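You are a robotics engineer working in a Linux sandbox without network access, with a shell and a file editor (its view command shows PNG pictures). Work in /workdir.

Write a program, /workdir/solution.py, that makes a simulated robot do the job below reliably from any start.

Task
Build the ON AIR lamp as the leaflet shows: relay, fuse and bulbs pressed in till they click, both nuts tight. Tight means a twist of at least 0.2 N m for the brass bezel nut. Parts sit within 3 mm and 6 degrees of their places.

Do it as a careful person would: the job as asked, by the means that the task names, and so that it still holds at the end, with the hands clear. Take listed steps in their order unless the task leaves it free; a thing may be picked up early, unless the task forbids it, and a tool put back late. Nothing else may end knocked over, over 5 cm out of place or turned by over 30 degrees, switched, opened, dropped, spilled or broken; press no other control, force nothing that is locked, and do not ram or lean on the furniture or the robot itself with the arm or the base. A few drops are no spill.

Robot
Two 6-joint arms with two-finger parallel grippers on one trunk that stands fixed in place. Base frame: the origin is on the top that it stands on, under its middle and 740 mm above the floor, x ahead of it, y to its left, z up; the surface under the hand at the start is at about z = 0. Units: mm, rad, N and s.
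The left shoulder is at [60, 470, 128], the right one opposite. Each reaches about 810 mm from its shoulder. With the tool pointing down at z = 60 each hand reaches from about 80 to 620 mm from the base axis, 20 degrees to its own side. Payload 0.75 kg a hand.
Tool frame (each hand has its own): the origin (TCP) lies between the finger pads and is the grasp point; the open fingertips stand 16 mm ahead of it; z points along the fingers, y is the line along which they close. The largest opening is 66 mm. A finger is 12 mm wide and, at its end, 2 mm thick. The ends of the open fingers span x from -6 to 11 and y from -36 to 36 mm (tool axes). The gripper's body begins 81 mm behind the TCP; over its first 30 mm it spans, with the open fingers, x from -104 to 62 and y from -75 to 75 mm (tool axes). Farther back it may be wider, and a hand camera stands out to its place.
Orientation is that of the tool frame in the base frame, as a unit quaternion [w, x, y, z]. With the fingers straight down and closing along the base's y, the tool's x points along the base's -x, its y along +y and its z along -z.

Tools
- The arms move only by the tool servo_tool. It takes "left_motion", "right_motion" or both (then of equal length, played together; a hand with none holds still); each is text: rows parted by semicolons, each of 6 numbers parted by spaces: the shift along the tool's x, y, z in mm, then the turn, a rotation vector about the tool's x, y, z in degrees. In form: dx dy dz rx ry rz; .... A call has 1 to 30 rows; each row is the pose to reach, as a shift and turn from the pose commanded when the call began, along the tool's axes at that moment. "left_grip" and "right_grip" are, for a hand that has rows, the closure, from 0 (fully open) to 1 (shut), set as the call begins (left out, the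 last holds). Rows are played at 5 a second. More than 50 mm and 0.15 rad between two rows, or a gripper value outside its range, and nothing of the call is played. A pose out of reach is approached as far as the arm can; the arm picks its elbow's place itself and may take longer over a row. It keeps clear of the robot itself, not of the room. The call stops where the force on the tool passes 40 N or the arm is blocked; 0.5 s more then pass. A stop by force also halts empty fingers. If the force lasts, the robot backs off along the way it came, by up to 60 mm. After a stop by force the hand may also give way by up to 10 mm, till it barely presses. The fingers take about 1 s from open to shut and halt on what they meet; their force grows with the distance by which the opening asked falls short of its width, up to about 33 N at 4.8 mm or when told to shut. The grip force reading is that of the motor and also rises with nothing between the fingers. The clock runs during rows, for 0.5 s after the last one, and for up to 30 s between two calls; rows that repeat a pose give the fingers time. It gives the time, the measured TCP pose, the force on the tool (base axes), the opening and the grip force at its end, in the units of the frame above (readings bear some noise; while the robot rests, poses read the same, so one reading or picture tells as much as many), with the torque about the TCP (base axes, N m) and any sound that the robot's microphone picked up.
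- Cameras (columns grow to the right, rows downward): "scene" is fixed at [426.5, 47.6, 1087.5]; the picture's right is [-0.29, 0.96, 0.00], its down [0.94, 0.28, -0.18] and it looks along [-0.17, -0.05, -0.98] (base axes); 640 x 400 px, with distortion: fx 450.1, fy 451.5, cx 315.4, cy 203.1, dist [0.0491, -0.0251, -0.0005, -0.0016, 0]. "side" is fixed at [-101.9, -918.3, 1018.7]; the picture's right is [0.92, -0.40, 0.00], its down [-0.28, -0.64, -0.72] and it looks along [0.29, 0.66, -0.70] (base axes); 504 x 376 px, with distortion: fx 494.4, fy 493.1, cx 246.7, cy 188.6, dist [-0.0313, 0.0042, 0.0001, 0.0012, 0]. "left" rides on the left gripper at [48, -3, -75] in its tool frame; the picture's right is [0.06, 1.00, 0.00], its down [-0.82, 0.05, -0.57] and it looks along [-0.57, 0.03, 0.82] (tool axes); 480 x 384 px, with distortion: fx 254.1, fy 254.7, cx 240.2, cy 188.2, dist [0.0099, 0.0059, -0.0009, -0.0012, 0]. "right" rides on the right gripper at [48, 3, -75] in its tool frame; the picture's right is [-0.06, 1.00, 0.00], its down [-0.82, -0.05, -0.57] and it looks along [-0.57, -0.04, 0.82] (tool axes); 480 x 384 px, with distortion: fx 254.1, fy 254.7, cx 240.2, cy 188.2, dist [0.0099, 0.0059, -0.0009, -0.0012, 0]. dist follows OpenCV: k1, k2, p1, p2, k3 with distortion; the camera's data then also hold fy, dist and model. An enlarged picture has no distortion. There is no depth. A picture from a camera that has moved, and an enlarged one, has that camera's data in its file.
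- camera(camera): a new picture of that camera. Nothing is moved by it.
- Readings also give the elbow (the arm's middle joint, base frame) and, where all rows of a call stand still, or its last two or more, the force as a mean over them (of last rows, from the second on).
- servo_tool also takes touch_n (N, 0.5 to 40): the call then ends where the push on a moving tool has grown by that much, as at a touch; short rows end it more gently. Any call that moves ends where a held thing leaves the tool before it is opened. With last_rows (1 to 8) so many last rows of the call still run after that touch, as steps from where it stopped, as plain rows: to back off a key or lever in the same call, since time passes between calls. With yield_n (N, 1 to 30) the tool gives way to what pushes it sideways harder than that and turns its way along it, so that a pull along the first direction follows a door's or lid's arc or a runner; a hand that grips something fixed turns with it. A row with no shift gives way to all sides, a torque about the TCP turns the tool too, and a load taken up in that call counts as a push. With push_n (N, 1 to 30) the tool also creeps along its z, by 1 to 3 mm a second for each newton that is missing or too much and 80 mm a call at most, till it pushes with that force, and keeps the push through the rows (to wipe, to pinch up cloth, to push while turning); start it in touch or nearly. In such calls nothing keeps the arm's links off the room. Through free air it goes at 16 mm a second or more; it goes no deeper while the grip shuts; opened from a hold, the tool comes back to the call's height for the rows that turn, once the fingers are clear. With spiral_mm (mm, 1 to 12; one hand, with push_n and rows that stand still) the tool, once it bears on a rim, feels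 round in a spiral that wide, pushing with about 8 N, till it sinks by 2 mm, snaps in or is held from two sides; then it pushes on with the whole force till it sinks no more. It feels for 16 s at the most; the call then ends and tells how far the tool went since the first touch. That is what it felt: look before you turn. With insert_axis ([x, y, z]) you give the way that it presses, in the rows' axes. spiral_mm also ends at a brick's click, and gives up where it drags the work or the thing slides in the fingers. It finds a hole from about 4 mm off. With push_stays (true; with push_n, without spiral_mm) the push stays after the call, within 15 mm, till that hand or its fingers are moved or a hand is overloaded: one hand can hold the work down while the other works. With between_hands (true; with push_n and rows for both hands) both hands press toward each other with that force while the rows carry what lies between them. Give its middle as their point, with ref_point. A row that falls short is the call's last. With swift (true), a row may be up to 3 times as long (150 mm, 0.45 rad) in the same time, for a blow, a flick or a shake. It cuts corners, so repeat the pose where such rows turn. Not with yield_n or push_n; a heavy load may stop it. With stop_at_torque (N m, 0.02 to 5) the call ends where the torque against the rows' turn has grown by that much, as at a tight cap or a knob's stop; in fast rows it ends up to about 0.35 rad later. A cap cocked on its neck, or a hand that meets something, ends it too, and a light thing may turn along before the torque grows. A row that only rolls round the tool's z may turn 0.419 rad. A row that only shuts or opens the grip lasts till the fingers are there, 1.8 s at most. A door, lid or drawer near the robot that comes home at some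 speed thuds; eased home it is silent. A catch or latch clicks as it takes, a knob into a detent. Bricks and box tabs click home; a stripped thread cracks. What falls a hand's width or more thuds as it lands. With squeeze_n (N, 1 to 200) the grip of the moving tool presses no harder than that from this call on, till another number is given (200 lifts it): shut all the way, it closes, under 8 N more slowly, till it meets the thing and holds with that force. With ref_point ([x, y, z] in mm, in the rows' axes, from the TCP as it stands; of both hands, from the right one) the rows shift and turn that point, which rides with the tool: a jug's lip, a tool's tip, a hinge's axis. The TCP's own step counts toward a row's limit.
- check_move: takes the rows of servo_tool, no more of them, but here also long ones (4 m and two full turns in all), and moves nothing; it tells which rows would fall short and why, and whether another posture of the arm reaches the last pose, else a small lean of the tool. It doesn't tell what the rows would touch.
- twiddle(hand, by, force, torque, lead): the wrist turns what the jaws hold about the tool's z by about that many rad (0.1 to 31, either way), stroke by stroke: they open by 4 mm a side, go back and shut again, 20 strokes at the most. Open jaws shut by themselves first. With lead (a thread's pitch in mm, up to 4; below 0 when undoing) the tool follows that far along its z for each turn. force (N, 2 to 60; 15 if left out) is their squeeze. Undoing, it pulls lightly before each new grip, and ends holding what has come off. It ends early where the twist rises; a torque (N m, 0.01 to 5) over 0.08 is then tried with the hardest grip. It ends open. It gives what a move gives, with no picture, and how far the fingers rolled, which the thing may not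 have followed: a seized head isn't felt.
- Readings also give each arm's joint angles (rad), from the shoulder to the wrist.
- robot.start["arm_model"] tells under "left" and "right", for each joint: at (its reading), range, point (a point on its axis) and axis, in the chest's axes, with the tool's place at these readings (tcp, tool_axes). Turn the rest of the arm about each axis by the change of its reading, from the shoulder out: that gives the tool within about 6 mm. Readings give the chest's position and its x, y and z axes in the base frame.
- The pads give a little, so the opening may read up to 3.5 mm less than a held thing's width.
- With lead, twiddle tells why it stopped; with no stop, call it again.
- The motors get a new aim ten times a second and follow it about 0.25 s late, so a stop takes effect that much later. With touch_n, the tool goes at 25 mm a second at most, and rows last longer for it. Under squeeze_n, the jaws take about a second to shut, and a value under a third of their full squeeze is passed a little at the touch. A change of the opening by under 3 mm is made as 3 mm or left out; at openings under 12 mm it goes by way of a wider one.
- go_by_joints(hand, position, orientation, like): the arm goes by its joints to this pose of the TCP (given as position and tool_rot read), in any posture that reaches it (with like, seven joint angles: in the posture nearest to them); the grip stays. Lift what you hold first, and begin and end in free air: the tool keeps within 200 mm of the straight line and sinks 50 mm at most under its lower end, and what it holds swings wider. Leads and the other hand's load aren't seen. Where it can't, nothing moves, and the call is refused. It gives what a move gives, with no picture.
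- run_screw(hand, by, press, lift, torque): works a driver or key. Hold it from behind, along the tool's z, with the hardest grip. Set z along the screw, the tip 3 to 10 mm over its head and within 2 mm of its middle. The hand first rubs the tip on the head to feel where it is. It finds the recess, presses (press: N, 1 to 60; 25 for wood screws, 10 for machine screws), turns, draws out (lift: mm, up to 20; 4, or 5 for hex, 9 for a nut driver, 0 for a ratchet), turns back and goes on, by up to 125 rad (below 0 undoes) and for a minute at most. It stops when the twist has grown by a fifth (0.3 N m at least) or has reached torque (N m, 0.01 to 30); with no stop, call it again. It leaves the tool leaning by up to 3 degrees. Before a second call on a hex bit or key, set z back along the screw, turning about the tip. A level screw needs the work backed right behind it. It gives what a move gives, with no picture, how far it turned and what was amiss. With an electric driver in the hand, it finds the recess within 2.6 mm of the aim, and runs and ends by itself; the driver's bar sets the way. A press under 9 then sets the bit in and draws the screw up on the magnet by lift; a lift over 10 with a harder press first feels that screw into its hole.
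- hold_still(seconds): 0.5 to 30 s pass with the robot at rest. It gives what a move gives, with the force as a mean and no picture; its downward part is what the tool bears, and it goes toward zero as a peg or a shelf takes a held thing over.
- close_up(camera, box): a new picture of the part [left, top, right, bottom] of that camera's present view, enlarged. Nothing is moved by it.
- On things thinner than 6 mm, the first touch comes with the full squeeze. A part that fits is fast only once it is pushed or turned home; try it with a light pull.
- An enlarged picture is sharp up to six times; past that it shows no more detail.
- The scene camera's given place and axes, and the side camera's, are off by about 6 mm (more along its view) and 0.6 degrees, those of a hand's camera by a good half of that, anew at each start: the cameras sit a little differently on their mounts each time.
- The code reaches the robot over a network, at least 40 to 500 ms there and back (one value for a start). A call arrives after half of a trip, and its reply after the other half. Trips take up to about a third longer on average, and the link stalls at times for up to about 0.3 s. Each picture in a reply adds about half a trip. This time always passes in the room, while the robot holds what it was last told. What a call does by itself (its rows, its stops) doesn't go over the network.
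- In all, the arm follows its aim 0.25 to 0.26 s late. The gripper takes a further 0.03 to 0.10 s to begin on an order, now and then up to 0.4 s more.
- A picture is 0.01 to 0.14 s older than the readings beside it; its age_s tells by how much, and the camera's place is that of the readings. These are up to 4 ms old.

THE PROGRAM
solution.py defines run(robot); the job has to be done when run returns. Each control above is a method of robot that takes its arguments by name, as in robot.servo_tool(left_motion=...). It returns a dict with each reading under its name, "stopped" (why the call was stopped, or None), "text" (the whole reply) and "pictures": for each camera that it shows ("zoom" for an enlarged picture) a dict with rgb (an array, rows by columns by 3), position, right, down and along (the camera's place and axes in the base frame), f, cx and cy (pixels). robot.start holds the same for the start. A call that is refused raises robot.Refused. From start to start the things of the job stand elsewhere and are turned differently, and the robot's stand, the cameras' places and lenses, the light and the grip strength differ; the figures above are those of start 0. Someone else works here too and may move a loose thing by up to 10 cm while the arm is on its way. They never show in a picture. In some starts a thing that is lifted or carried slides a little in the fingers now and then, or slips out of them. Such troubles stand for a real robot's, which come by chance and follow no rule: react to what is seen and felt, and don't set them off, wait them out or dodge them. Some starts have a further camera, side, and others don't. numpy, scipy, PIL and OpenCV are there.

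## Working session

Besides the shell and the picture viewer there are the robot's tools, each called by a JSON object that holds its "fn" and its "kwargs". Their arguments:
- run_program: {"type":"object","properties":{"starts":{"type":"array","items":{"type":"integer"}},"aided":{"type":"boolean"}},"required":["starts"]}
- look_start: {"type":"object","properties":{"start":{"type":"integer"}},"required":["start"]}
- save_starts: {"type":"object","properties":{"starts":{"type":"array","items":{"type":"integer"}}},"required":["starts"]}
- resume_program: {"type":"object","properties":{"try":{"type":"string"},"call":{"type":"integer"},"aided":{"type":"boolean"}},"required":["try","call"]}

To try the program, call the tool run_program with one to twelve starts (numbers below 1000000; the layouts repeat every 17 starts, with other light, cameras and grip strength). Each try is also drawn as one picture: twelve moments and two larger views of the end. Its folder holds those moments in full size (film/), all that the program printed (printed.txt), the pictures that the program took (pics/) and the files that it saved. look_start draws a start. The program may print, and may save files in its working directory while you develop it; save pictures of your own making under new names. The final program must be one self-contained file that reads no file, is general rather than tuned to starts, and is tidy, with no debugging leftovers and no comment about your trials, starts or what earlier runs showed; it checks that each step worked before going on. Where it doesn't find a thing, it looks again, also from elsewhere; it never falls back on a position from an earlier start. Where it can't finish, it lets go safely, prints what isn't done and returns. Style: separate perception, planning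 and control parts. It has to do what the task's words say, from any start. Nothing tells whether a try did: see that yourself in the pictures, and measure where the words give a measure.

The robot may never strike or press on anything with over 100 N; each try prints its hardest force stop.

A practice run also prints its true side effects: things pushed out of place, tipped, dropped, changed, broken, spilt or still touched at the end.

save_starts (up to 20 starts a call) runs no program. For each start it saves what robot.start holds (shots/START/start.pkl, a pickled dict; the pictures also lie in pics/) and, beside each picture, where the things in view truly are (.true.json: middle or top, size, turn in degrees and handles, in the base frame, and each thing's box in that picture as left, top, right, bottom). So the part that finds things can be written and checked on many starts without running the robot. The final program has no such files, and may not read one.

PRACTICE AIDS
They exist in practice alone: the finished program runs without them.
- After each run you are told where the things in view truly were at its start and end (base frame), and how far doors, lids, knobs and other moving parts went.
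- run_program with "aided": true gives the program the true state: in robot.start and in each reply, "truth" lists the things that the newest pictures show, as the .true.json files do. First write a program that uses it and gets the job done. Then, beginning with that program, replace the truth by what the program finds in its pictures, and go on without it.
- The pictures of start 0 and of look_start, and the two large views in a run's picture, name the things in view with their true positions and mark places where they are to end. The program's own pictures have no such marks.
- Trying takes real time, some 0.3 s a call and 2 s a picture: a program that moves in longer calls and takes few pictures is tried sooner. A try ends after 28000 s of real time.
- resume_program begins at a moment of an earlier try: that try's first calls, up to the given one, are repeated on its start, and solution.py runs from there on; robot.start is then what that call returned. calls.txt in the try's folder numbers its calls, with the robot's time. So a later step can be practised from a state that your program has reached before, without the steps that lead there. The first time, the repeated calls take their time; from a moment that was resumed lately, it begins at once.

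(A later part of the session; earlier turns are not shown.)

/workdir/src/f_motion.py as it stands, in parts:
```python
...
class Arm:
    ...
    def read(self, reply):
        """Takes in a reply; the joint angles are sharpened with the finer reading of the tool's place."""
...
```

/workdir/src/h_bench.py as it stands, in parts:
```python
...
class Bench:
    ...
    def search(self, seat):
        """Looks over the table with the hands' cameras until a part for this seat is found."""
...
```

View /tmp/m.png

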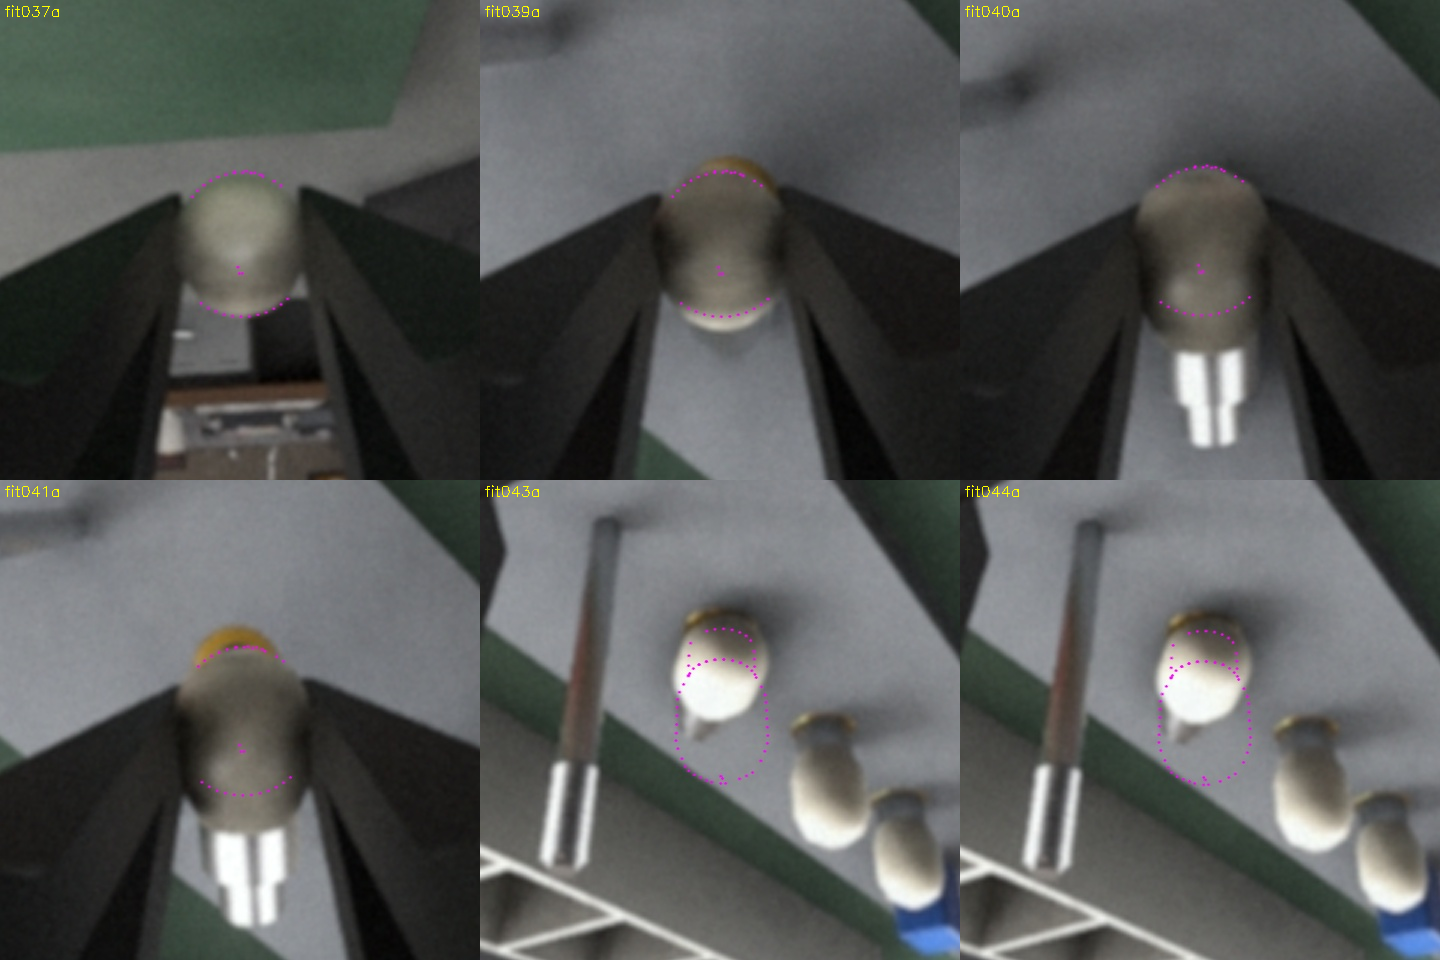

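```bash
cd /workdir; cat src/g_plan.py
```

```text
# ======================================================================================
# Planning, part 1: the hand, the room around it, and ways through that room.
# ======================================================================================

WIDEST, FINGERTIP, PAD_MIDDLE = 66.0, 16.3, 2.0
DOWN = turn(y=180)
# Sections of a finger: z, from x to x, thickness.
FINGER = ((FINGERTIP, -3, 8, 2.8), (0, -6, 12.5, 8.7), (-16, -8, 18, 13.3), (-46, -12, 28, 22), (-82, -15, 28, 22))
PALM = (Shape().block((-18, 30), (-76, 76), (-108, -79)).block((25, 64), (-26, 26), (-112, -69))
        .block((-124, -30), (-26, 26), (-146, -96)).block((-38, 38), (-42, 42), (-235, -108)))
LEAFLET = Shape().solid([(x, y, z) for y in (-218, 218) for x, z in ((257, 0), (407, 262), (430, 0))])


@functools.lru_cache(None)
def fingers(opening, grown=0.0):
    """Both fingers at an opening, as a kind of thing in the tool frame."""
    shape = Shape()
    for side in (1, -1):
        shape.solid([(x, side * (opening / 2 + y), z + grown) for z, x0, x1, thickness in FINGER
                     for x in (x0 - grown, x1 + grown) for y in (-grown, thickness + grown)])
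    return Kind("fingers", shape, 1, 0.0)


@functools.lru_cache(None)
def mitten(opening, end=FINGERTIP):
    """The fingers, as far as this z, together with the room between them."""
    corners = np.vstack(fingers(opening).shape.corners)
    return Shape().solid(corners[corners[:, 2] <= end])


class Room:
    """Obstacles, given as (shape, pose) pairs."""

    def __init__(self, placed):
        self.planes, bounds = [], []
        for shape, T in placed:
            for corners, planes in zip(shape.corners, shape.planes):
                normals = planes[:, :3] @ T[:3, :3].T
                self.planes.append((normals.T, planes[:, 3] - normals @ T[:3, 3]))
                bounds.append([apply(T, corners).min(0), apply(T, corners).max(0)])
        self.low, self.high = np.array(bounds).transpose(1, 0, 2)
        self.points = np.vstack([apply(T, shape.cloud) for shape, T in placed])

    def clearance(self, shape, T, enough=10.0):
        """The least distance between a shape at this pose and the obstacles, if it is under enough."""
        points, least = apply(T, shape.cloud), enough
        low, high = points.min(0) - enough, points.max(0) + enough
        close = np.flatnonzero(((self.low < high) & (self.high > low)).all(1))
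        for k in close:
            inside = points[((points > self.low[k] - enough) & (points < self.high[k] + enough)).all(1)]
            if len(inside):
                least = min(least, (inside @ self.planes[k][0] + self.planes[k][1]).max(1).min())
        if len(close) and least > 0:
            inside = self.points[((self.points > low) & (self.points < high)).all(1)]
            if len(inside):
                least = min(least, shape.clearance(apply(inverse(T), inside)).min())
        return least


GROUND = Room([(FLOOR, np.eye(4))])


def posture(arm, T):
    """The joint angles for a tool pose and a cost for how awkward they are; infinite if out of reach."""
    q = arm.calibration.joints(T)
    if q is None or (np.abs(q - arm.chain.limits.mean(1)) > np.diff(arm.chain.limits)[:, 0] / 2 - 0.07).any():
        return None, np.inf
    stretch = np.linalg.norm(T[:3, 3] - arm.chain.lengths[2] * T[:3, 2] - arm.shoulder)
    roll, bend, twist = np.degrees(np.abs(q[3:]))
    if stretch > 588 or bend < 14 or roll > 140:
        return None, np.inf
    return q, (max(stretch - 500, 0) / 90) ** 2 + (max(35 - bend, 0) / 25) ** 2 + 0.3 * (roll / 90) ** 2 \
        + 0.2 * (twist / 170) ** 4


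class Space:
    """Where the hands may go among these things and heaps of cloth."""

    def __init__(self, arms, things, heaps):
        self.arms, self.things, self.heaps = arms, things, heaps
        self.cloth = [Room([(heap, np.eye(4))]) for heap in heaps]
        robot = Shape().lathe([(60, 0), (60, 900)], arms[0].calibration.base[:2, 3], sides=12)
        for arm in arms:
            robot.lathe([(108, 0), (108, 210)], arm.shoulder[:2], sides=16)
        self.room = Room([(thing.shape, thing.T) for thing in things] + [(LEAFLET, np.eye(4)), (robot, np.eye(4))])

    def hand_cost(self, T, opening):
        """A cost for the nearness of the palm and the fingers' roots to things, and for brushing cloth."""
        roots = self.room.clearance(mitten(round(opening), -16), T, 7)
        palm = min(self.room.clearance(PALM, T, 16), GROUND.clearance(PALM, T, 16))
        brush = sum(12 - room.clearance(shape, T, 12) for room in self.cloth
                    for shape in (PALM, fingers(round(opening)).shape))
        return np.inf if palm < 5 or roots < 1.5 else (16 - palm) / 25 + (7 - roots) / 8 + brush / 14

    def clearance(self, T, jaws, enough, held=None):
        """How far the palm, these jaws and a part held in the tool frame keep off everything, if under enough."""
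        bodies = [(jaws, T), (PALM, T)] + ([(held.shape, T @ held.T)] if held else [])
        return min(room.clearance(shape, at, enough) for shape, at in bodies for room in [GROUND, self.room] + self.cloth)

    def free(self, T, jaws, margin, held=None):
        return self.clearance(T, jaws, max(margin, 0.0), held) >= margin

    def raised(self, arm, T, height):
        """Joint angles with the tool that much higher, and drawn in or out as far as its reach needs."""
        inward = unit((arm.shoulder - T[:3, 3]) * (1, 1, 0))
        for pull in (0, 15, 30, -30, 60, -60, 100):
            q, _ = posture(arm, shift(*(height * UP + pull * inward)) @ T)
            if q is not None:
                return [q]
        return []

    def way(self, arm, q, held=None):
        """Joint angles through which the arm gets to q without touching anything, or None."""
        start, goal, jaws = arm.tool, arm.calibration.tool(q), mitten(round(arm.width))
        least = [self.clearance(T, jaws, 14, held) - 1.5 for T in (start, goal)]

        def clear(stops, wanted):
            def margin(T):
                return min(wanted, *(max(m, 0.25 * np.linalg.norm((T - end)[:3, 3]) + min(m, 0))
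                                     for m, end in zip(least, (start, goal))))
            return all(self.free(T, jaws, margin(T), held)
                       for a, b in zip(stops, stops[1:]) for T in poses_between(arm, a, b))
        lifts = [[self.raised(arm, T, max(z - T[2, 3], 0)) for T in (start, goal)] for z in (110, 150, 200, 260)]
        for wanted in (12.0, 6.0, 2.0) if least[1] > -2 else ():
            for way in [[]] + [up + down for up, down in lifts]:
                if clear([arm.q] + way + [q], wanted):
                    return way + [q]
            roots = [[[end]] + [[end] + lift[k] for lift in lifts[:2] if lift[k] and clear([end] + lift[k], wanted)]
                     for k, end in enumerate((arm.q, q))]
            way = detour(arm, roots, functools.partial(clear, wanted=wanted))
            if way:
                return way[1:]
        return None

    def way_to_view(self, arm, target, distance, cost_of_view):
        """The way to joint angles at which the hand's camera looks at a point, or None.

        cost_of_view takes the camera's pose and the joint angles.
        """
        seat, options = arm.calibration.seat(), []
        for yaw, lean, farther in itertools.product(range(0, 360, 20), (-35, -15, 0, 15), (0, 50)):
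            camera = turn(z=yaw) @ turn(y=180 + lean) @ pose(rotation=seat[:3, :3])
            camera[:3, 3] = target - (distance + farther) * camera[:3, 2]
            q, cost = posture(arm, camera @ inverse(seat))
            if q is not None:
                line = target - np.outer((20, 40, 60, 80), camera[:3, 2])
                veiled = sum(np.maximum(15 - heap.clearance(line), 0).sum() for heap in self.heaps)
                options.append((cost + cost_of_view(camera, q) + veiled / 12 + farther / 20, q, camera))
        rim = ring(8, 0, sides=4) + target
        screens = [(thing.shape, inverse(thing.T)) for thing in self.things if not near([thing], target, 1)]
        stops = (q for _, q, camera in sorted(options, key=lambda option: option[0])
                 if not any(shape.hides(apply(T, camera[:3, 3]), apply(T, rim)).sum() > 2 for shape, T in screens)
                 and self.free(camera @ inverse(seat), mitten(WIDEST), 12))
        return next(filter(None, (self.way(arm, q) for q in itertools.islice(stops, 5))), None)


def view_cost(arm, earlier, slant, leeway):
    """A cost for camera poses: near this slant, well apart from earlier views, and not far for the arm."""
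    def cost(camera, q):
        apart = min([angle_between(camera[:3, 2], view.T[:3, 2]) for view in earlier] + [50])
        return (50 - apart) / 10 + ((angle_between(camera[:3, 2], -UP) - slant) / leeway) ** 2 \
            + 0.15 * np.abs(q - arm.q).sum()
    return cost


def sweep(a, b):
    """About how far the hand sweeps as the joints turn from a to b."""
    return np.abs(b - a) @ (500, 500, 400, 200, 200, 120)


def poses_between(arm, a, b):
    """Tool poses, about a finger's width apart, as the joints turn evenly from a to b."""
    count = int(sweep(a, b) / 30) + 1
    return (arm.calibration.tool(a + (b - a) * k / count) for k in range(1, count + 1))


def detour(arm, trees, clear):
    """Grows two trees of clear paths toward postures drawn in the open until they meet; gives that path, or None."""
    random, (a, b) = np.random.default_rng(0), (tree[-1][-1] for tree in trees)
    for spread in np.linspace(0.4, 1.6, 150):
        T = arm.calibration.tool(a + random.random() * (b - a) + spread * random.normal(
            (0, -0.15, -0.1, 0, 0.15, 0), (0.3, 0.2, 0.25, 0.4, 0.3, 0.6)))
        q, cost = posture(arm, T)
        if cost < 1.5 and 110 < T[2, 3] < 330 and T[2, 2] < -0.35:
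            paths = [min(tree, key=lambda path: sweep(path[-1], q)) + [q] for tree in trees]
            grown = [clear(path[-2:]) for path in paths]
            if all(grown):
                return paths[0] + paths[1][-2::-1]
            for tree, path in itertools.compress(zip(trees, paths), grown):
                tree.append(path)
    return None


# ======================================================================================
# Planning, part 2: how to hold a part, and in which legs to bring it to its place.
# ======================================================================================

class Hold:
    """A way to hold a part: the tool's pose in the part's frame, and the width between the pads."""

    def __init__(self, G, width, lean, cost):
        self.G, self.width, self.lean, self.cost = G, width, lean, cost


def side_holds(width, spins, half, low, high, floor, heights, leans, centre=0.0):
    """Holds on two opposite faces, or lines, that span +- half across the part and low to high along it.

    The fingertips stay above floor. Each inner list is one hold at ever smaller depths in the fingers.
    """
    face = np.array(list(itertools.product(np.linspace(-1, 1, 13) * min(half, 12), [0], np.linspace(low, high, 21))))
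    tips = [(x, 0, FINGERTIP) for x in FINGER[0][1:3]]
    for spin, height, lean, flip in itertools.product(spins, heights, leans, (0, 180)):
        depths, middle = [], PAD_MIDDLE if lean or half else 0.0
        for depth in (0, 4, 7, 9, 10.5, 12, 13.5, 15):
            G = shift(z=height) @ turn(y=180 + lean) @ turn(z=flip) @ shift(-middle, 0, -depth)
            x, _, z = apply(inverse(G), face).T
            touch = np.c_[x, z][(z < FINGERTIP - 0.5) & (z > -8) & (np.abs(x - PAD_MIDDLE) < 5 + 0.2 * (FINGERTIP - z))]
            spread = np.sqrt(touch.var(0).sum()) if len(touch) > 3 else 0.0
            if apply(G, tips)[:, 2].min() >= floor and spread > 1.2:
                depths.append(Hold(shift(y=centre) @ turn(z=spin) @ G, width, lean, 2.5 / spread + 0.02 * depth))
        yield sorted(depths, key=lambda hold: hold.cost)


def rescue_holds(length, *plugs):
    """Holds on the two ends, or across the plug, of a part that lies too close to something for any other."""
    for spin, side in itertools.product((0, 90), (90, -90)):
        yield [Hold(shift(z=length / 2) @ turn(z=spin) @ turn(x=side) @ shift(-PAD_MIDDLE, 0, -depth), length, 180, 2.5)
               for depth in (9, 10.5, 12, 13.5)]
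    for (spin, width), flip in itertools.product(zip((90, 0), plugs), (0, 180)):
        G = shift(z=-0.5) @ turn(z=spin) @ turn(y=270) @ turn(z=flip)
        yield [Hold(G @ shift(-PAD_MIDDLE, 0, -depth), width, 180, 3.0) for depth in (10.5, 12, 13.5)]


PIN_LEANS = (0, 20, 35, 45, 55, 65, 90, 115, 140)
HOLDS = {BULB: [*side_holds(18.1, [0], 0, 21, 31, 10, (24, 26.5, 29), PIN_LEANS), *rescue_holds(38.7, 9.2)],
         FUSE: [*side_holds(14.1, [0], 0, 9.5, 27.5, 10.5, (17, 20, 23), PIN_LEANS), *rescue_holds(28.8, 8.5)],
         RELAY: [*side_holds(21.6, [0], 8, 9.5, 34.5, 11, (22, 26), PIN_LEANS),
                 *side_holds(16.6, [90], 10.5, 9.5, 34.5, 11, (22, 26), PIN_LEANS), *rescue_holds(34.8, 9.4, 13.8)],
         NUT: [*side_holds(25.2, [0], 0, 4.5, 12.5, 2.4, (8.5,), (0, 20, 35, 50)),
               *side_holds(25.2, [0], 0, 4.5, 12.5, -9, (8.5,), (70, 90, 130, 150))],
         LENS: [*side_holds(41.6, [90, 270], 18, 10, 20.5, 10.6, (16,), (0, 12, 25)),
                *side_holds(37.2, [0, 180], 20, 10, 20.5, 10.6, (16,), (0, 12, 25))],
         GRID: [*side_holds(58, [90, 270], 146, 0, 40, 12, (30,), (0, 12, 25))],
         BEZEL: [*side_holds(58, [90, 270], 172, 0, 8, 0.5, (4.5,), (0, 12, 25), centre=4.0)]}


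def alike(part, T):
    """The poses in which a part looks just as it does at T."""
    if not part.kind.period:
        level = np.cross(UP, T[:3, 2])
        T = frame(T[:3, 3], T[:3, 2], level if np.linalg.norm(level) > 0.1 else (0, 1, 0))
    period = 360.0 if part.letter in ("A", "R") else part.kind.period or 15.0
    return [T @ SPINS[int(spin)] for spin in np.arange(0, 360, period)]


def nearest_alike(part, T, other):
    """Of the poses in which a part looks as it does at T, the one that is turned most like another pose."""
    return min(alike(part, T), key=lambda option: np.abs(option - other)[:3, :3].sum())


SPINS = {spin: turn(z=spin) for spin in range(0, 360, 15)}


class Stance:
    """An arm with a hold on a part that is at a pose."""

    def __init__(self, arm, hold, T, gap, cost):
        self.arm, self.hold, self.T, self.gap, self.cost = arm, hold, T, gap, cost

    @property
    def tool(self):
        return self.T @ self.hold.G

    @property
    def manner(self):
        return self.arm.name, self.hold.width, round(self.hold.lean / 25)

    @property
    def opening(self):
        return min(self.hold.width + 2 * self.gap, WIDEST)


class Planner(Space):
    """Plans for one part among the other things."""

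    def __init__(self, arms, things, heaps, part):
        super().__init__(arms, [thing for thing in things if thing is not part], heaps)
        self.part = part

    def stance(self, arm, hold, poses, gaps):
        """The best stance with this hold on the part at one of these poses, or None."""
        options, closed = [], fingers(round(hold.width)).shape
        for T in poses:
            tool = T @ hold.G
            tilt, slope = np.degrees([np.arccos(np.clip(-tool[2, 2], -1, 1)), np.arcsin(min(abs(tool[2, 1]), 1))])
            if tilt < 68 and slope < 33 and GROUND.clearance(closed, tool, 2) > 0.7:
                options.append((posture(arm, tool)[1] + 0.5 * (tilt / 62) ** 4 + (slope / 18) ** 2, T, tool))
        best, bound = None, np.inf
        for cost, T, tool in sorted(options, key=lambda option: option[0]):
            if not cost < bound or self.room.clearance(closed, tool, 1) < 0.3:
                continue
            for gap, toll in [(gap, toll) for gap, toll in gaps if cost + toll < bound]:
                shape = fingers(round(min(hold.width + 2 * gap, WIDEST))).shape
                clearance = min(self.room.clearance(shape, shift(*lift * way_out(tool)) @ tool, 3) for lift in (0, 8))
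                if clearance > min(0.3 * gap, 1.5) and GROUND.clearance(shape, tool, 2) > 0.5:
                    total = cost + toll + 0.1 * (3 - clearance) + self.hand_cost(tool, hold.width + 2 * gap)
                    if total < bound and posture(arm, shift(z=26) @ tool)[0] is not None:
                        best, bound = Stance(arm, hold, T, gap, total), total
                    if total < np.inf:
                        break
        return best

    def take(self, arm, hold, T):
        return self.stance(arm, hold, alike(self.part, T), ((7, 0.0), (4, 0.15), (2.5, 0.7), (1.5, 2.0)))

    def put(self, arm, hold, T):
        return self.stance(arm, hold, alike(self.part, T), ((7, 0.0), (4, 0.1), (2.5, 0.3)))

    def upright(self, point, tip, opening, at_work):
        """An arm, the one at work if that will do, and its pose straight down with a tip of the tool at a point."""
        options = []
        for arm, yaw in itertools.product(self.arms, range(0, 360, 15)):
            tool = shift(*point) @ turn(z=yaw) @ DOWN @ shift(*-np.asarray(tip))
            q, cost = posture(arm, tool)
            if q is not None and self.free(tool, fingers(opening).shape, 1.0):
                options.append((cost + 0.7 * (arm is not at_work) + 0.1 * abs(q[5] - arm.q[5]), arm, tool))
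        return min(options, key=lambda option: option[0])[1:] if options else None

    def takes(self, T):
        """For each kind of hold, the best stance in which the part can be taken at T; the best first."""
        found, arms = [], [arm for arm in self.arms if np.linalg.norm(T[:3, 3] - arm.shoulder) < 760]
        for arm, depths in itertools.product(arms, HOLDS[self.part.kind]):
            stances = filter(None, (self.take(arm, hold, T) for hold in depths))
            best = next(stances, None)
            if best:
                others = itertools.islice(stances, 2 if best.gap < 7 else 0)
                found.append(min([best, *others], key=lambda take: take.cost + take.hold.cost))
                found[-1].cost += 0.7 * self.part.tried.count(found[-1].manner)
        return sorted(found, key=lambda take: take.cost + take.hold.cost)

    def leg(self, takes, put, bound=np.inf):
        """The best (cost, take, put) under a bound; put(take) gives the stance at the goal."""
        best = (bound, None, None)
        for take in takes:
            if take.cost + take.hold.cost >= best[0]:
                break
            end = put(take)
            if end and take.cost + take.hold.cost + end.cost < best[0]:
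                best = (take.cost + take.hold.cost + end.cost, take, end)
        return best

    def stopovers(self, first, goal, shunned=()):
        """For the handiest free spots well off the shunned points, the poses in which an arm may lay the part down."""
        part, spots, plot, yaws = self.part, [], self.part.shape, [0]
        if part.kind in PARTS:
            radius = np.linalg.norm(part.shape.cloud - (0, 0, part.kind.middle), axis=1).max()
            plot, yaws = Shape().lathe([(radius, 1), (radius, 20)], sides=8), range(0, 360, 30)

        def strain(arm, point, easy=430):
            return (max(np.linalg.norm((point - arm.shoulder)[:2]) - easy, 0) / 100) ** 2
        for x, y in itertools.product((-125, -30, 20, 75, 110, 145), range(-360, 361, 30)):
            spot = np.array([x, y, ground((x, y))])
            if all(room.clearance(plot, shift(*spot) @ shift(z=0.5), 14) >= 14 for room in [self.room] + self.cloth) \
                    and all(plot.clearance(np.array([point - spot]))[0] > 60 for point in shunned):
                onward = min(strain(arm, spot) + strain(arm, goal[:3, 3], 520) for arm in self.arms)
                spots.append((strain(first, spot) + onward + np.linalg.norm(spot - part.middle) / 1000
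                              + 0.5 * (spot[2] == 0), tuple(spot)))
        tilt = angle_between(part.T[:3, 2], UP)
        rests = [rest for rest in part.kind.rests if tilt - 105 < angle_between(rest[0][:3, 2], UP) < 100]
        drop = 4.0 if tilt > 135 else 0.0  # The fingers reach past a part that was taken on its head.
        for _, spot in sorted(spots)[:6]:
            yield [shift(*spot) @ shift(z=height + drop) @ turn(z=yaw) @ rest @ shift(z=-part.kind.middle)
                   for rest, height, odds in rests if odds == rests[0][2]
                   for yaw in yaws if part.kind.period or not yaw or abs(rest[2, 2]) < 0.5]

    def aside(self, shunned):
        """A leg, as (take, put), that lays the part down well off these points; or None."""
        takes = self.takes(self.part.T)[:12]
        for poses in self.stopovers(takes[0].arm, self.part.T, shunned) if takes else ():
            legs = [self.leg(takes, lambda take: self.put(take.arm, take.hold, T)) for T in poses]
            _, take, put = min(legs, key=lambda leg: leg[0])
            if take:
                return take, put
        return None

    def plan(self, goal):
        """The next leg toward the goal as (take, put, whether that is the goal), or None."""
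        ends = {}

        def put(take):
            key = (take.arm, take.hold)
            if key not in ends:
                fits = take.hold.lean <= (50 if self.part.kind is NUT else 70)
                ends[key] = self.put(take.arm, take.hold, goal) if fits else None
            return ends[key]
        takes = self.takes(self.part.T)
        cost, take, end = self.leg(takes, put)
        best, fallback = (cost, take, end, True), None
        for poses in self.stopovers(takes[0].arm, goal) if takes and cost > 5 and self.part.kind in PARTS else ():
            for T in poses:
                first = self.leg(takes[:12], lambda take: self.put(take.arm, take.hold, T), best[0] - 2)
                if first[1]:
                    fallback = fallback or first
                    second = self.leg(self.takes(T), put, best[0] - first[0] - 1)
                    if second[1]:
                        best = (first[0] + second[0] + 1, first[1], first[2], False)
                    if best[0] < 6:
                        break
            if not best[3]:
                break
        if not best[1] and fallback:
            best = fallback + (False,)
        self.cost = best[0]  # DEV
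        return best[1:] if best[1] else None


def way_out(tool):
    """The direction nearest to straight up in which the open fingers slide off a part."""
    return unit(UP - tool[2, 1] * tool[:3, 1])
```

```bash
cd /workdir; cat src/e_arm.py src/f_motion.py
```

```text
# ======================================================================================
# Control, part 1: kinematics and calibration of one arm.
# ======================================================================================

JOINTS = [0, 1, 3, 4, 5, 6]


def about_y(a):
    c, s = np.cos(a), np.sin(a)
    return np.array([[c, 0, s], [0, 1, 0], [-s, 0, c]])


def about_z(a):
    c, s = np.cos(a), np.sin(a)
    return np.array([[c, -s, 0], [s, c, 0], [0, 0, 1]])


class Chain:
    """The nominal arm in the robot's base frame; joint angles are in radians."""

    def __init__(self, model, chest):
        points, at = np.array(model["point"])[JOINTS], np.array(model["at"])[JOINTS]
        self.shoulder = points[1] + chest
        self.sense = np.sign(model["axis"][0][2])
        self.limits = np.array(model["range"])[JOINTS]
        upper = points[2] - points[1]
        self.lengths = [np.linalg.norm(v) for v in (upper, points[4] - points[2], model["tcp"] - points[4])]
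        self.crank = np.arctan2(upper @ about_z(self.sense * at[0])[:, 0], upper[2]) - at[1]

    def links(self, q):
        """The tool's pose, a point on each joint's axis, and the axes."""
        plane = about_z(self.sense * q[0])
        forearm = plane @ about_y(q[1] + q[2])
        rolled = forearm @ about_z(self.sense * q[3])
        tool = rolled @ about_y(q[4]) @ about_z(self.sense * q[5])
        elbow = self.shoulder + self.lengths[0] * (plane @ about_y(q[1] + self.crank))[:, 2]
        wrist = elbow + self.lengths[1] * forearm[:, 2]
        axes = [self.sense * UP, plane[:, 1], plane[:, 1], self.sense * forearm[:, 2], rolled[:, 1],
                self.sense * tool[:, 2]]
        points = [self.shoulder, self.shoulder, elbow, wrist, wrist, wrist]
        return pose(wrist + self.lengths[2] * tool[:, 2], tool), np.array(points), np.array(axes)

    def forward(self, q):
        return self.links(q)[0]

    def jacobian(self, q):
        tool, points, axes = self.links(q)
        return np.vstack([np.cross(axes, tool[:3, 3] - points).T, axes.T])

    def solve(self, T):
        """Joint angles, with the elbow up and the wrist bent down, or None if T is too far."""
        reach = T[:3, 3] - self.lengths[2] * T[:3, 2] - self.shoulder
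        a, b, c = self.lengths[0], self.lengths[1], np.linalg.norm(reach)
        if not abs(a - b) + 1 < c < a + b - 0.1:
            return None
        swing, slope = np.arctan2(reach[1], reach[0]), np.arccos(reach[2] / c)
        upper = slope - np.arccos((a * a + c * c - b * b) / (2 * a * c))
        fore = slope + np.arccos((b * b + c * c - a * a) / (2 * b * c))
        rest = (about_z(swing) @ about_y(fore)).T @ T[:3, :3]
        return np.array([self.sense * swing, upper - self.crank, fore - upper + self.crank,
                         self.sense * np.arctan2(rest[1, 2], rest[0, 2]), np.arccos(np.clip(rest[2, 2], -1, 1)),
                         self.sense * np.arctan2(rest[2, 1], -rest[2, 0])])

    def weight_torques(self, q):
        """Rough torque (N m) of the arm's own weight on each joint."""
        tool, points, axes = self.links(q)
        middles = ((points[1] + points[2]) / 2, (points[2] + points[3]) / 2, (points[3] + tool[:3, 3]) / 2)
        torques = np.zeros(6)
        for middle, kilograms, last in zip(middles, (0.8, 1.0, 0.7), (2, 3, 5)):
            lever = middle - points[:last]
            torques[:last] += kilograms * 9.81e-3 * (lever[:, 0] * axes[:last, 1] - lever[:, 1] * axes[:last, 0])
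        return torques


class Calibration:
    """Where the hand and its camera truly are in the world, given the joint readings.

    Unknowns: the place of the arm's foot (6), the joints' zero offsets (6), their give under the
    arm's weight (6) and the seat of the camera on the hand (6).
    """

    SPREAD = np.r_[15, 15, 8, 0.5, 0.5, 1.0, 1.0, 0.7, 1.0, 2.5, 2.0, 4.0,
                   0.01, 0.1, 0.2, 0.3, 0.3, 0.01, 4, 4, 4, 0.4, 0.4, 0.4]

    def __init__(self, chain, base, mount):
        self.chain, self.base, self.mount = chain, base, mount
        self.forget()

    def forget(self):
        self.x, self.covariance = np.zeros(24), np.diag(self.SPREAD ** 2)
        self.sightings, self.slopes, self.proven = [], [], False

    def foot(self, x):
        return self.base @ shift(300, 0, 0) @ from_vector(x[:6]) @ shift(-300, 0, 0)

    def slack(self, q, x):
        return np.radians(x[6:12] + x[12:18] * self.chain.weight_torques(q))

    def seat(self, x=None):
        """The camera's pose in the tool frame."""
        return moved(self.mount, (self.x if x is None else x)[18:])

    def tool(self, q, x=None):
        x = self.x if x is None else x
        return self.foot(x) @ self.chain.forward(q + self.slack(q, x))

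    def camera(self, q, x=None):
        return self.tool(q, x) @ self.seat(x)

    def joints(self, T):
        """The readings at which the tool truly has this world pose, or None."""
        q = self.chain.solve(inverse(self.foot(self.x)) @ T)
        return None if q is None else q - self.slack(q - np.radians(self.x[6:12]), self.x)

    def camera_slope(self, q, x):
        T = self.camera(q, x)
        return np.stack([difference(self.camera(q, x + d), T) for d in np.eye(24) * 0.01], 1) / 0.01

    def doubt(self, q):
        """Spread of the camera's place (mm) and of its turn (degrees) at these readings."""
        J = self.camera_slope(q, self.x)
        variance = np.diag(J @ self.covariance @ J.T)
        return np.sqrt(variance[:3].max()), np.sqrt(variance[3:].max())

    def add(self, q, T, covariance):
        """Takes in one camera pose that was measured in the world."""
        floor = np.diag(np.r_[np.full(3, 0.15), np.full(3, 0.04)] ** 2)
        self.sightings.append((q, T, np.linalg.inv(covariance + floor)))
        self.update()

    def agreeing(self):
        """How many of the sightings the calibration explains."""
        errors = [difference(T, self.camera(q)) for q, T, _ in self.sightings]
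        return sum(np.linalg.norm(error[:3]) < 5 and np.linalg.norm(error[3:]) < 1.2 for error in errors)

    def update(self):
        kept = self.slopes if len(self.slopes) > 4 else []
        self.slopes = kept + [self.camera_slope(q, self.x) for q, _, _ in self.sightings[len(kept):]]
        for tolerance in (1e4, 100.0, 15.0, 15.0):
            matrix = np.diag(self.SPREAD ** -2.0)
            vector = -matrix @ self.x
            for J, (q, T, information) in zip(self.slopes, self.sightings):
                error = difference(T, self.camera(q))
                weighted = J.T @ information / (1 + error @ information @ error / tolerance)
                matrix, vector = matrix + weighted @ J, vector + weighted @ error
            self.covariance = np.linalg.inv(matrix)
            self.x = self.x + self.covariance @ vector


# ======================================================================================
# Control, part 2: moving the soft arms. Each joint trails its command by a sag and by a
# friction band, so the commands lead the wanted angles by what the readings have shown.
# ======================================================================================

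class Setback(Exception):
    """A step did not work; the caller looks again and tries anew."""


def quaternion(T):
    x, y, z, w = Rotation.from_matrix(T[:3, :3]).as_quat()
    return [float(w), float(x), float(y), float(z)]


JOINT_GRAIN, JOINT_SCATTER = np.radians(0.03), np.radians(0.12)
STIFFNESS = np.array([80.0, 265.0, 265.0, 67.0, 67.0, 9.5])  # N m for each radian that a joint trails.


class Trail:
    """How far each joint's command must lead it: an offset, a share of its load, and its friction."""

    def __init__(self, chain):
        self.chain = chain
        self.terms = np.radians([[0, 0, 0.13], [0, -0.13, 0.66], [0, -0.16, 0.38],
                                 [0, -0.5, 0.1], [0, -0.3, 0.2], [0, 0, 0.17]])
        spread = np.radians([[0.03, 0, 0.05], [0.2, 0.04, 0.15], [0.15, 0.06, 0.1],
                             [0.05, 0.5, 0.05], [0.05, 0.3, 0.07], [0.05, 0, 0.07]])
        self.covariance = np.array([np.diag(row ** 2) for row in spread])

    def features(self, q, way):
        return np.stack([np.ones(6), self.chain.weight_torques(q), way * np.ones(6)], 1)

    def lead(self, q, way=0.0):
        return (self.terms * self.features(q, way)).sum(1)

    def learn(self, q, way, lead):
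        for j, f in enumerate(self.features(q, way)):
            if way[j]:
                self.covariance[j, 0, 0] += np.radians(0.02) ** 2
                gain = self.covariance[j] @ f / (f @ self.covariance[j] @ f + JOINT_SCATTER ** 2)
                self.terms[j] += gain * np.clip(lead[j] - self.terms[j] @ f, -0.008, 0.008)
                self.covariance[j] -= np.outer(gain, f @ self.covariance[j])


class Arm:
    """The state of one arm: what it reads and what it was told."""

    def __init__(self, name, start):
        self.name, self.side = name, 1 if name == "left" else -1
        self.chain = Chain(start["arm_model"][name], np.array(start["chest position"]))
        self.trail = Trail(self.chain)
        self.read(start)
        self.aim, self.aim_known = self.q + self.trail.lead(self.q), False
        mount = inverse(self.chain.forward(self.q)) @ View(start["pictures"][name]).given
        self.calibration = Calibration(self.chain, np.eye(4), mount)

    def read(self, reply):
        """Takes in a reply; the joint angles are sharpened with the finer reading of the tool's place."""
        self.all_joints = np.array(reply[self.name + "_joint angles"], float)
        q = self.all_joints[JOINTS]
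        w, x, y, z = reply[self.name + "_tool_rot"]
        read = pose(reply[self.name + "_position"], Rotation.from_quat([x, y, z, w]).as_matrix())
        weights = np.r_[np.full(3, 1 / 0.12), np.full(3, 1 / np.radians(0.06))]
        error = difference(read, self.chain.forward(q))
        J = self.chain.jacobian(q) * weights[:, None]
        self.q = q + np.linalg.solve(J.T @ J + np.eye(6) / 0.0005 ** 2,
                                     J.T @ (weights * np.r_[error[:3], np.radians(error[3:])]))
        self.width = float(reply[self.name + "_grip_width"])
        self.force = np.array(reply[self.name + "_wrist_force"], float)
        self.torque = np.array(reply[self.name + "_ft_torque"], float)

    @property
    def tool(self):
        return self.calibration.tool(self.q)

    @property
    def shoulder(self):
        return apply(self.calibration.base, self.chain.shoulder)

    @property
    def roll(self):
        """The last joint's angle about the tool's z, in degrees."""
        return np.degrees(self.chain.sense * self.q[5])

    @property
    def twist(self):
        """The torque about the tool's z (N m) by the last joint's give, without its friction."""
        return STIFFNESS[5] * (self.chain.sense * (self.aim - self.q)[5] - self.trail.terms[5, 2])

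    def joints(self, T):
        q = self.calibration.joints(T)
        if q is None:
            raise Setback("a pose is out of reach")
        return q

    def commands(self, path):
        """The commands that draw the joints along a path of angles, and the way each turns last."""
        aims, before, way = [], self.q, np.zeros(6)
        for q in path:
            moving = np.abs(q - before) > JOINT_GRAIN
            way, before = np.where(moving, np.sign(q - before), way), np.where(moving, q, before)
            aims.append(before + self.trail.lead(before, way))
        return aims, way

    def correction(self, goal, weights, point):
        """The joint step toward a pose that turns as few joints as it can, since each adds scatter."""
        tool = self.tool
        error = difference(goal @ shift(*point), tool @ shift(*point)) * weights
        J = np.stack([difference(self.calibration.tool(self.q + d) @ shift(*point), tool @ shift(*point))
                      for d in np.eye(6) * 1e-3], 1) * 1e3 * weights[:, None]
        best = (np.inf, None)
        for chosen in list(itertools.product((False, True), repeat=6))[1:]:
            part, step = J[:, chosen], np.zeros(6)
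            step[list(chosen)] = np.linalg.solve(part.T @ part + 100 * np.eye(sum(chosen)), part.T @ error)
            cost = ((error - J @ step) ** 2).sum() + 0.25 * ((part * JOINT_SCATTER) ** 2).sum()
            best = min(best, (cost, step), key=lambda pair: pair[0])
        return best[1], np.linalg.norm(error)

    def pushing(self, T, point, force):
        """The command with which the tool, held up at T, pushes straight down with a point that rides with it."""
        q, tool = self.joints(T), self.calibration.tool
        torques = force * np.array([apply(tool(q) - tool(q + d), point)[2] for d in np.eye(6) * 1e-3])
        return q + self.trail.lead(q, 0.5 * np.tanh(torques / 0.3)) + torques / STIFFNESS

    def paced(self, aims):
        """These commands, with more put in between wherever a row would step too far."""
        rows = []
        for a, b in zip([self.aim] + aims, aims):
            step = difference(self.chain.forward(b), self.chain.forward(a))
            size = max(np.linalg.norm(step[:3]) / 45, np.linalg.norm(step[3:]) / (8 if (a - b)[:5].any() else 23.5))
            rows += list(np.linspace(a, b, int(size) + 2)[1:])
        return rows

    def rows(self, aims):
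        to_command = inverse(self.chain.forward(self.aim))
        return ";".join(" ".join(f"{v:.3f}" for v in to_vector(to_command @ self.chain.forward(aim)))
                        for aim in aims)


class Rig:
    """Both arms, the cameras and the microphone; a click is put down to the subject of the work in hand."""

    def __init__(self, robot):
        self.robot, self.subject, self.clicked = robot, None, set()
        self.arms = [Arm(name, robot.start) for name in ("left", "right")]
        self.gains = {name: white_balance(robot.start["pictures"][name]) for name in ("scene", "left", "right")}

    def call(self, tool, **arguments):
        try:
            self.reply = getattr(self.robot, tool)(**arguments)
        except self.robot.Refused as refusal:
            raise Setback(f"{tool} was refused: {refusal}")
        for arm in self.arms:
            arm.read(self.reply)
        if any(line.startswith("heard") and ("snap" in line or "click" in line)
               for line in self.reply["text"].splitlines()):
            self.clicked.add(self.subject)
        dev_call(self, tool, arguments)  # DEV
        return self.reply

    def play(self, arm, aims, grip=None, **options):
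        """Sends one arm its commands, joint angles for each row; gives why it was stopped, or None."""
        aims = arm.paced(list(aims))
        if grip is not None:
            options[arm.name + "_grip"] = float(np.clip(1 - grip / WIDEST, 0, 1))
        for first in range(0, len(aims), 30):
            part = aims[first:first + 30]
            stopped = self.call("servo_tool", **{arm.name + "_motion": arm.rows(part)}, **options)["stopped"]
            arm.aim = part[-1]
            if stopped or "push_n" in options:
                arm.aim, arm.aim_known = arm.q, False
                self.resume(arm)
            if stopped:
                return stopped
        return None

    def resume(self, arm):
        """After a call that set its own commands, gives the arm one that the program knows, where it stands."""
        if not arm.aim_known:
            aim = arm.q + arm.trail.lead(arm.q)
            before = arm.tool  # DEV
            T = arm.chain.forward(aim)
            with contextlib.suppress(Setback):
                self.call("go_by_joints", hand=arm.name, position=[float(v) for v in T[:3, 3]],
                          orientation=quaternion(T), like=[float(v) for v in arm.all_joints])
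                arm.aim, arm.aim_known = aim, True
            dev_note("resume", arm.aim_known, difference(arm.tool, before)[:3])  # DEV

    def follow(self, arm, path, free=True, **options):
        """Draws an arm along a path of joint angles; in free air the trail is learnt from it."""
        (aims, way), before = arm.commands(path), arm.q
        stopped = self.play(arm, aims + aims[-1:], **options)
        if stopped:
            raise Setback(f"the arm was stopped: {stopped}")
        if np.abs(arm.q - arm.aim).max() > 0.08:
            arm.aim_known = False
            self.resume(arm)
            raise Setback("the arm fell short of its way")
        if free and arm.aim_known:
            arm.trail.learn(arm.q, way * (way * (arm.q - before) > 3 * JOINT_GRAIN), arm.aim - arm.q)

    def glide(self, arm, goal, stride=20.0, **options):
        """Moves the tool along a straight line."""
        v = difference(goal, arm.tool)
        count = int(np.ceil(max(np.linalg.norm(v[:3]) / stride, np.linalg.norm(v[3:]) / 4, 1)))
        self.follow(arm, [arm.joints(moved(arm.tool, v * k / count)) for k in range(1, count + 1)], **options)

    def settle(self, arm, goal, tolerance, point, weights=(1, 1, 0.6, 0.4, 0.4, 0.4), tries=12):
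        """Corrects the tool until a point that rides with it is where the goal has it; gives the error left."""
        extra = np.zeros(6)
        for attempt in range(tries + 1):
            (step, error), before = arm.correction(goal, np.array(weights), point), arm.q
            if error < tolerance * (1 + 0.05 * attempt) or attempt == tries:
                SETTLES.append((attempt, error))  # DEV
                return error
            extra = extra * (extra * step > 0)
            stopped = self.play(arm, [arm.q + step + arm.trail.lead(arm.q, np.sign(step)) + extra])
            if stopped:
                raise Setback(f"the arm was stopped: {stopped}")
            stuck = np.abs(arm.q - before) < 0.4 * np.abs(step)
            extra = stuck * np.clip(extra + np.sign(step) * 0.7 * JOINT_SCATTER, -0.008, 0.008)

    def push(self, arm, T, point, force):
        """Builds up a push straight down."""
        aim = arm.pushing(T, point, force)
        self.play(arm, list(np.linspace(arm.aim, aim, 4)[1:]) + [aim] * 2)

    def relax(self, arm):
        """Takes off whatever the tool pushes with, where it stands."""
        self.play(arm, [arm.q + arm.trail.lead(arm.q)] * 2)

    def swing(self, arm, stops):
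        """Turns the joints evenly from one set of angles to the next."""
        path = []
        for a, b in zip([arm.q] + stops, stops):
            tools = [arm.chain.forward(a + share * (b - a)) for share in np.linspace(0, 1, 13)]
            steps = np.array([difference(T, before) for before, T in zip(tools, tools[1:])])
            pace = max(np.linalg.norm(steps[:, :3], axis=1).max() / 32, np.linalg.norm(steps[:, 3:], axis=1).max() / 6)
            count = int(np.ceil(12 * pace * 1.2)) + 1
            ease = np.interp(np.arange(1, count + 1) / count, [0, 0.15, 0.85, 1], [0, 0.09, 0.91, 1])
            path += [a + share * (b - a) for share in ease]
        self.follow(arm, path)

    def grip(self, arm, width):
        """Sets the opening while the arm stands still."""
        self.play(arm, [arm.aim] * 3, grip=width)

    def roll(self, arm, angle, stride, **options):
        """Turns the hand about its own axis by the last joint alone; gives why it was stopped, or None."""
        step = np.eye(6)[5] * arm.chain.sense * np.radians(angle)
        count = int(np.ceil(abs(angle) / stride))
        return self.play(arm, [arm.aim + step * min(k / count, 1) for k in range(1, count + 3)], **options)

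    def picture(self, camera, box=None):
        if box is None:
            picture = self.robot.camera(camera=camera)["pictures"][camera]
        else:
            picture = self.robot.close_up(camera=camera, box=[int(v) for v in box])["pictures"]["zoom"]
        return dict(picture, gains=self.gains[camera])


TRAILS, SETTLES = [], []  # DEV
def dev_call(rig, tool, arguments):  # DEV
    rig.count = getattr(rig, "count", 0) + 1  # DEV
    extra = [l for l in rig.reply["text"].split("\n") if not l.startswith(("left_", "right_", "chest", "time_s", "left joints", "right joints", "stops so far"))]  # DEV
    far = [(a.name, np.degrees(a.q).round(0), np.degrees(a.aim - a.q).round(1)) for a in rig.arms if tool == "hold_still" and np.abs(a.aim - a.q).max() > 0.05]  # DEV
    if extra or far: print("   [%.0f %s] %s %s" % (rig.reply["time_s"], tool, " | ".join(extra)[:400], far or ""))  # DEV
```

```bash
cd /workdir; cat dev/show.sh dev/sum.sh; cat > /tmp/holds.py <<'E'
import re,glob,collections,numpy as np,sys
st=collections.defaultdict(list)
for d in sorted(glob.glob('/workdir/runs/03[0-9]_start*')):
    try: L=open(d+'/printed.txt').read().split('\n')
    except: continue
    cur=None
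    for l in L:
        m=re.search(r'plan (bulb|fuse|relay|nut): (\w+) lean (\d+)([AB]) w([\d.]+) gap ([\d.]+) G\[(.*?)\] cost (.*?) (stopover)?',l+' ')
        if m:
            cur=None
            if 'stopover' not in l:
                cur=dict(run=d[-13:],hand=[],ins=0,setb=0,feel=0,err=[],swing=[]); st[(m[1],int(m[3]),m[4])].append(cur)
            continue
        if cur is None: continue
        if 'SEAT' in l: cur=None; continue
        m=re.search(r'in hand \w+ score ([\d.]+) moved \[(.*?)\] \[(.*?)\]',l)
        if m: cur['hand'].append(float(m[1])); cur['swing'].append(float(m[3].split()[1]))
        if 'inserted' in l: cur['ins']+=1
        if 'Setback' in l: cur['setb']+=1
        if 'since the first touch' in l: cur['feel']+=1
for k in sorted(st):
    v=st[k]; h=[c['hand'][0] for c in v if c['hand']]; sw=[abs(c['swing'][0]) for c in v if c['hand']]
    print(k,len(v),'score %.2f min %.2f'%(np.mean(h),min(h)) if h else '', 'swing>5:',sum(s>5 for s in sw),'multi',sum(c['ins']>1 for c in v),'feel',sum(c['feel']>0 for c in v),'setb',sum(c['setb']>0 for c in v))
E
python /tmp/holds.py
```

```text
#!/bin/bash
# compact print of the newest run
d=${1:-$(ls -d /workdir/runs/* | tail -1)}; sed -e 's/\[ \+/[/g; s/  \+/ /g; s/the commanded pose is now the measured one//' $d/printed.txt
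#!/bin/bash
for d in /workdir/runs/$1_*; do echo "== ${d##*/}"; bash /workdir/dev/show.sh $d | grep -E "Setback|LAMP|left the tool|limit|While|real|Not done|built|no click|tight|Trace|Error|pressed|crack|thud" | sed 's/stopped in row//; s/servo_tool//; s/(the readings are from after the stop)//; s/Setback: /S: /' | cut -c1-150 | uniq -c | sed 's/^ *1 //'; done
('bulb', 0, 'B') 4 score 0.86 min 0.83 swing>5: 0 multi 0 feel 0 setb 0
('bulb', 35, 'A') 2 score 0.74 min 0.62 swing>5: 1 multi 1 feel 1 setb 1
('bulb', 45, 'A') 54 score 0.85 min 0.61 swing>5: 0 multi 1 feel 2 setb 6
('bulb', 45, 'B') 18 score 0.82 min 0.59 swing>5: 0 multi 0 feel 1 setb 2
('bulb', 55, 'A') 3 score 0.84 min 0.84 swing>5: 0 multi 1 feel 1 setb 0
('bulb', 55, 'B') 72 score 0.83 min 0.47 swing>5: 1 multi 2 feel 11 setb 3
('bulb', 65, 'B') 49 score 0.89 min 0.66 swing>5: 0 multi 1 feel 4 setb 5
('fuse', 35, 'A') 3  swing>5: 0 multi 0 feel 0 setb 2
('fuse', 45, 'A') 9 score 0.71 min 0.47 swing>5: 0 multi 0 feel 1 setb 4
('fuse', 45, 'B') 1 score 0.76 min 0.76 swing>5: 0 multi 0 feel 0 setb 0
('fuse', 55, 'B') 15 score 0.88 min 0.80 swing>5: 0 multi 0 feel 0 setb 1
('fuse', 65, 'B') 20 score 0.84 min 0.68 swing>5: 0 multi 0 feel 0 setb 1
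('nut', 0, 'A') 1 score 0.95 min 0.95 swing>5: 0 multi 0 feel 0 setb 0
('nut', 0, 'B') 26 score 0.93 min 0.76 swing>5: 0 multi 0 feel 1 setb 5
('nut', 20, 'A') 5 score 0.97 min 0.91 swing>5: 0 multi 0 feel 0 setb 1
('nut', 35, 'A') 4 score 0.96 min 0.88 swing>5: 0 multi 0 feel 1 setb 0
('nut', 35, 'B') 16 score 0.95 min 0.75 swing>5: 0 multi 0 feel 3 setb 4
('nut', 50, 'A') 7 score 0.94 min 0.89 swing>5: 0 multi 0 feel 0 setb 1
('nut', 50, 'B') 11 score 0.84 min 0.54 swing>5: 0 multi 1 feel 6 setb 0
('relay', 35, 'A') 2 score 1.00 min 1.00 swing>5: 0 multi 0 feel 0 setb 0
('relay', 45, 'A') 29 score 0.84 min 0.63 swing>5: 0 multi 1 feel 4 setb 3
('relay', 45, 'B') 13 score 0.99 min 0.96 swing>5: 0 multi 0 feel 0 setb 0
('relay', 55, 'B') 3 score 0.99 min 0.99 swing>5: 0 multi 0 feel 0 setb 0
```

```bash
cd /workdir; cat /tmp/t9.py; cat > /tmp/dips.py <<'E'
import re,glob,collections,numpy as np,sys
rows=[]
for d in sorted(glob.glob('/workdir/runs/03[2-9]_start*')):
    L=re.sub(r'\[ +','[',open(d+'/printed.txt').read()).split('\n'); kind=None
    for i,l in enumerate(L):
        m=re.search(r'SEAT (\w+)',l)
        if m: kind=m[1]
        m=re.search(r'lined up ([\d.]+) (\d+) sunk ([-\d.]+) \[(.*?)\]',l)
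        if m and kind in('bulb','fuse','relay'):
            lat=np.linalg.norm([float(x) for x in m[4].split()]); nxt=[]
            for k in L[i+1:i+14]:
                if 'inserted' in k: break
                nxt.append(k)
            feel=any('first touch' in k for k in nxt); snap=any('snap' in k for k in nxt)
            rows.append((kind,float(m[1]),float(m[3]),lat,feel,snap))
import itertools
for lo,hi in ((0,.5),(.5,.8),(.8,1.1),(1.1,1.4),(1.4,9)):
    r=[x for x in rows if lo<=x[3]<hi]
    print(lo,hi,len(r),'sunk>2',sum(x[2]>2 for x in r),'feel',sum(x[4] for x in r),'snap',sum(x[5] for x in r))
print([ (x[0],x[1],x[2],round(x[3],1),x[4]) for x in rows if not x[5]])
E
python /tmp/dips.py
```

```text
import sys; sys.path.insert(0,'/workdir/dev')
from harness import *
import pickle
def load(f):
    label,kind,letter,T0,T1,vs,axes=pickle.load(open(f,'rb'))
    for v in vs:
        v.tone=cv2.GaussianBlur(np.sqrt(v.rgb.astype(np.float32)+4),(0,0),0.7)
        sc=[]
        for corners,T in v.screens:
            s=Shape()
            for c in corners: s.solid(c)
            sc.append(Thing(Kind('f',s,1,0.0),T))
        v.screens=sc
    return label,Thing(KINDS[kind],T0,letter),T1,vs,axes
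for f in sorted(glob.glob('/workdir/runs/03[23]_*/fit*.pkl')):
    label,part,T1,vs,axes=load(f)
    if label!='in hand': continue
    found,score=measure_held(part,axes,vs[0])
    d=np.linalg.norm((found.T-T1)[:3,3])
    if d>0.3 or score<0.45: print(f[-28:],part,round(score,2),'moved',to_vector(inverse(part.T)@found.T).round(1),'old',to_vector(inverse(part.T)@T1).round(1))
0 0.5 78 sunk>2 24 feel 4 snap 75
0.5 0.8 61 sunk>2 18 feel 1 snap 59
0.8 1.1 19 sunk>2 7 feel 6 snap 15
1.1 1.4 8 sunk>2 1 feel 5 snap 8
1.4 9 12 sunk>2 1 feel 11 snap 4
[('bulb', 0.25, 2.42, np.float64(0.5), False), ('bulb', 0.3, -2.73, np.float64(1.4), True), ('bulb', 0.3, 1.87, np.float64(0.7), False), ('bulb', 0.42, -0.7, np.float64(0.9), True), ('bulb', 1.28, -2.09, np.float64(0.9), True), ('bulb', 0.33, -1.49, np.float64(1.1), True), ('relay', 0.31, 0.65, np.float64(0.1), True), ('relay', 0.37, 0.16, np.float64(0.4), True), ('bulb', 0.4, -1.37, np.float64(1.9), True), ('bulb', 1.53, -1.21, np.float64(1.8), True), ('bulb', 0.43, -1.03, np.float64(1.7), True), ('bulb', 0.33, -1.08, np.float64(1.7), True), ('relay', 0.37, -1.82, np.float64(0.4), True), ('bulb', 3.48, -1.12, np.float64(4.9), True), ('bulb', 1.14, -1.02, np.float64(1.8), True), ('bulb', 0.94, 0.14, np.float64(1.9), True), ('bulb', 0.46, 5.68, np.float64(1.0), False)]
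```

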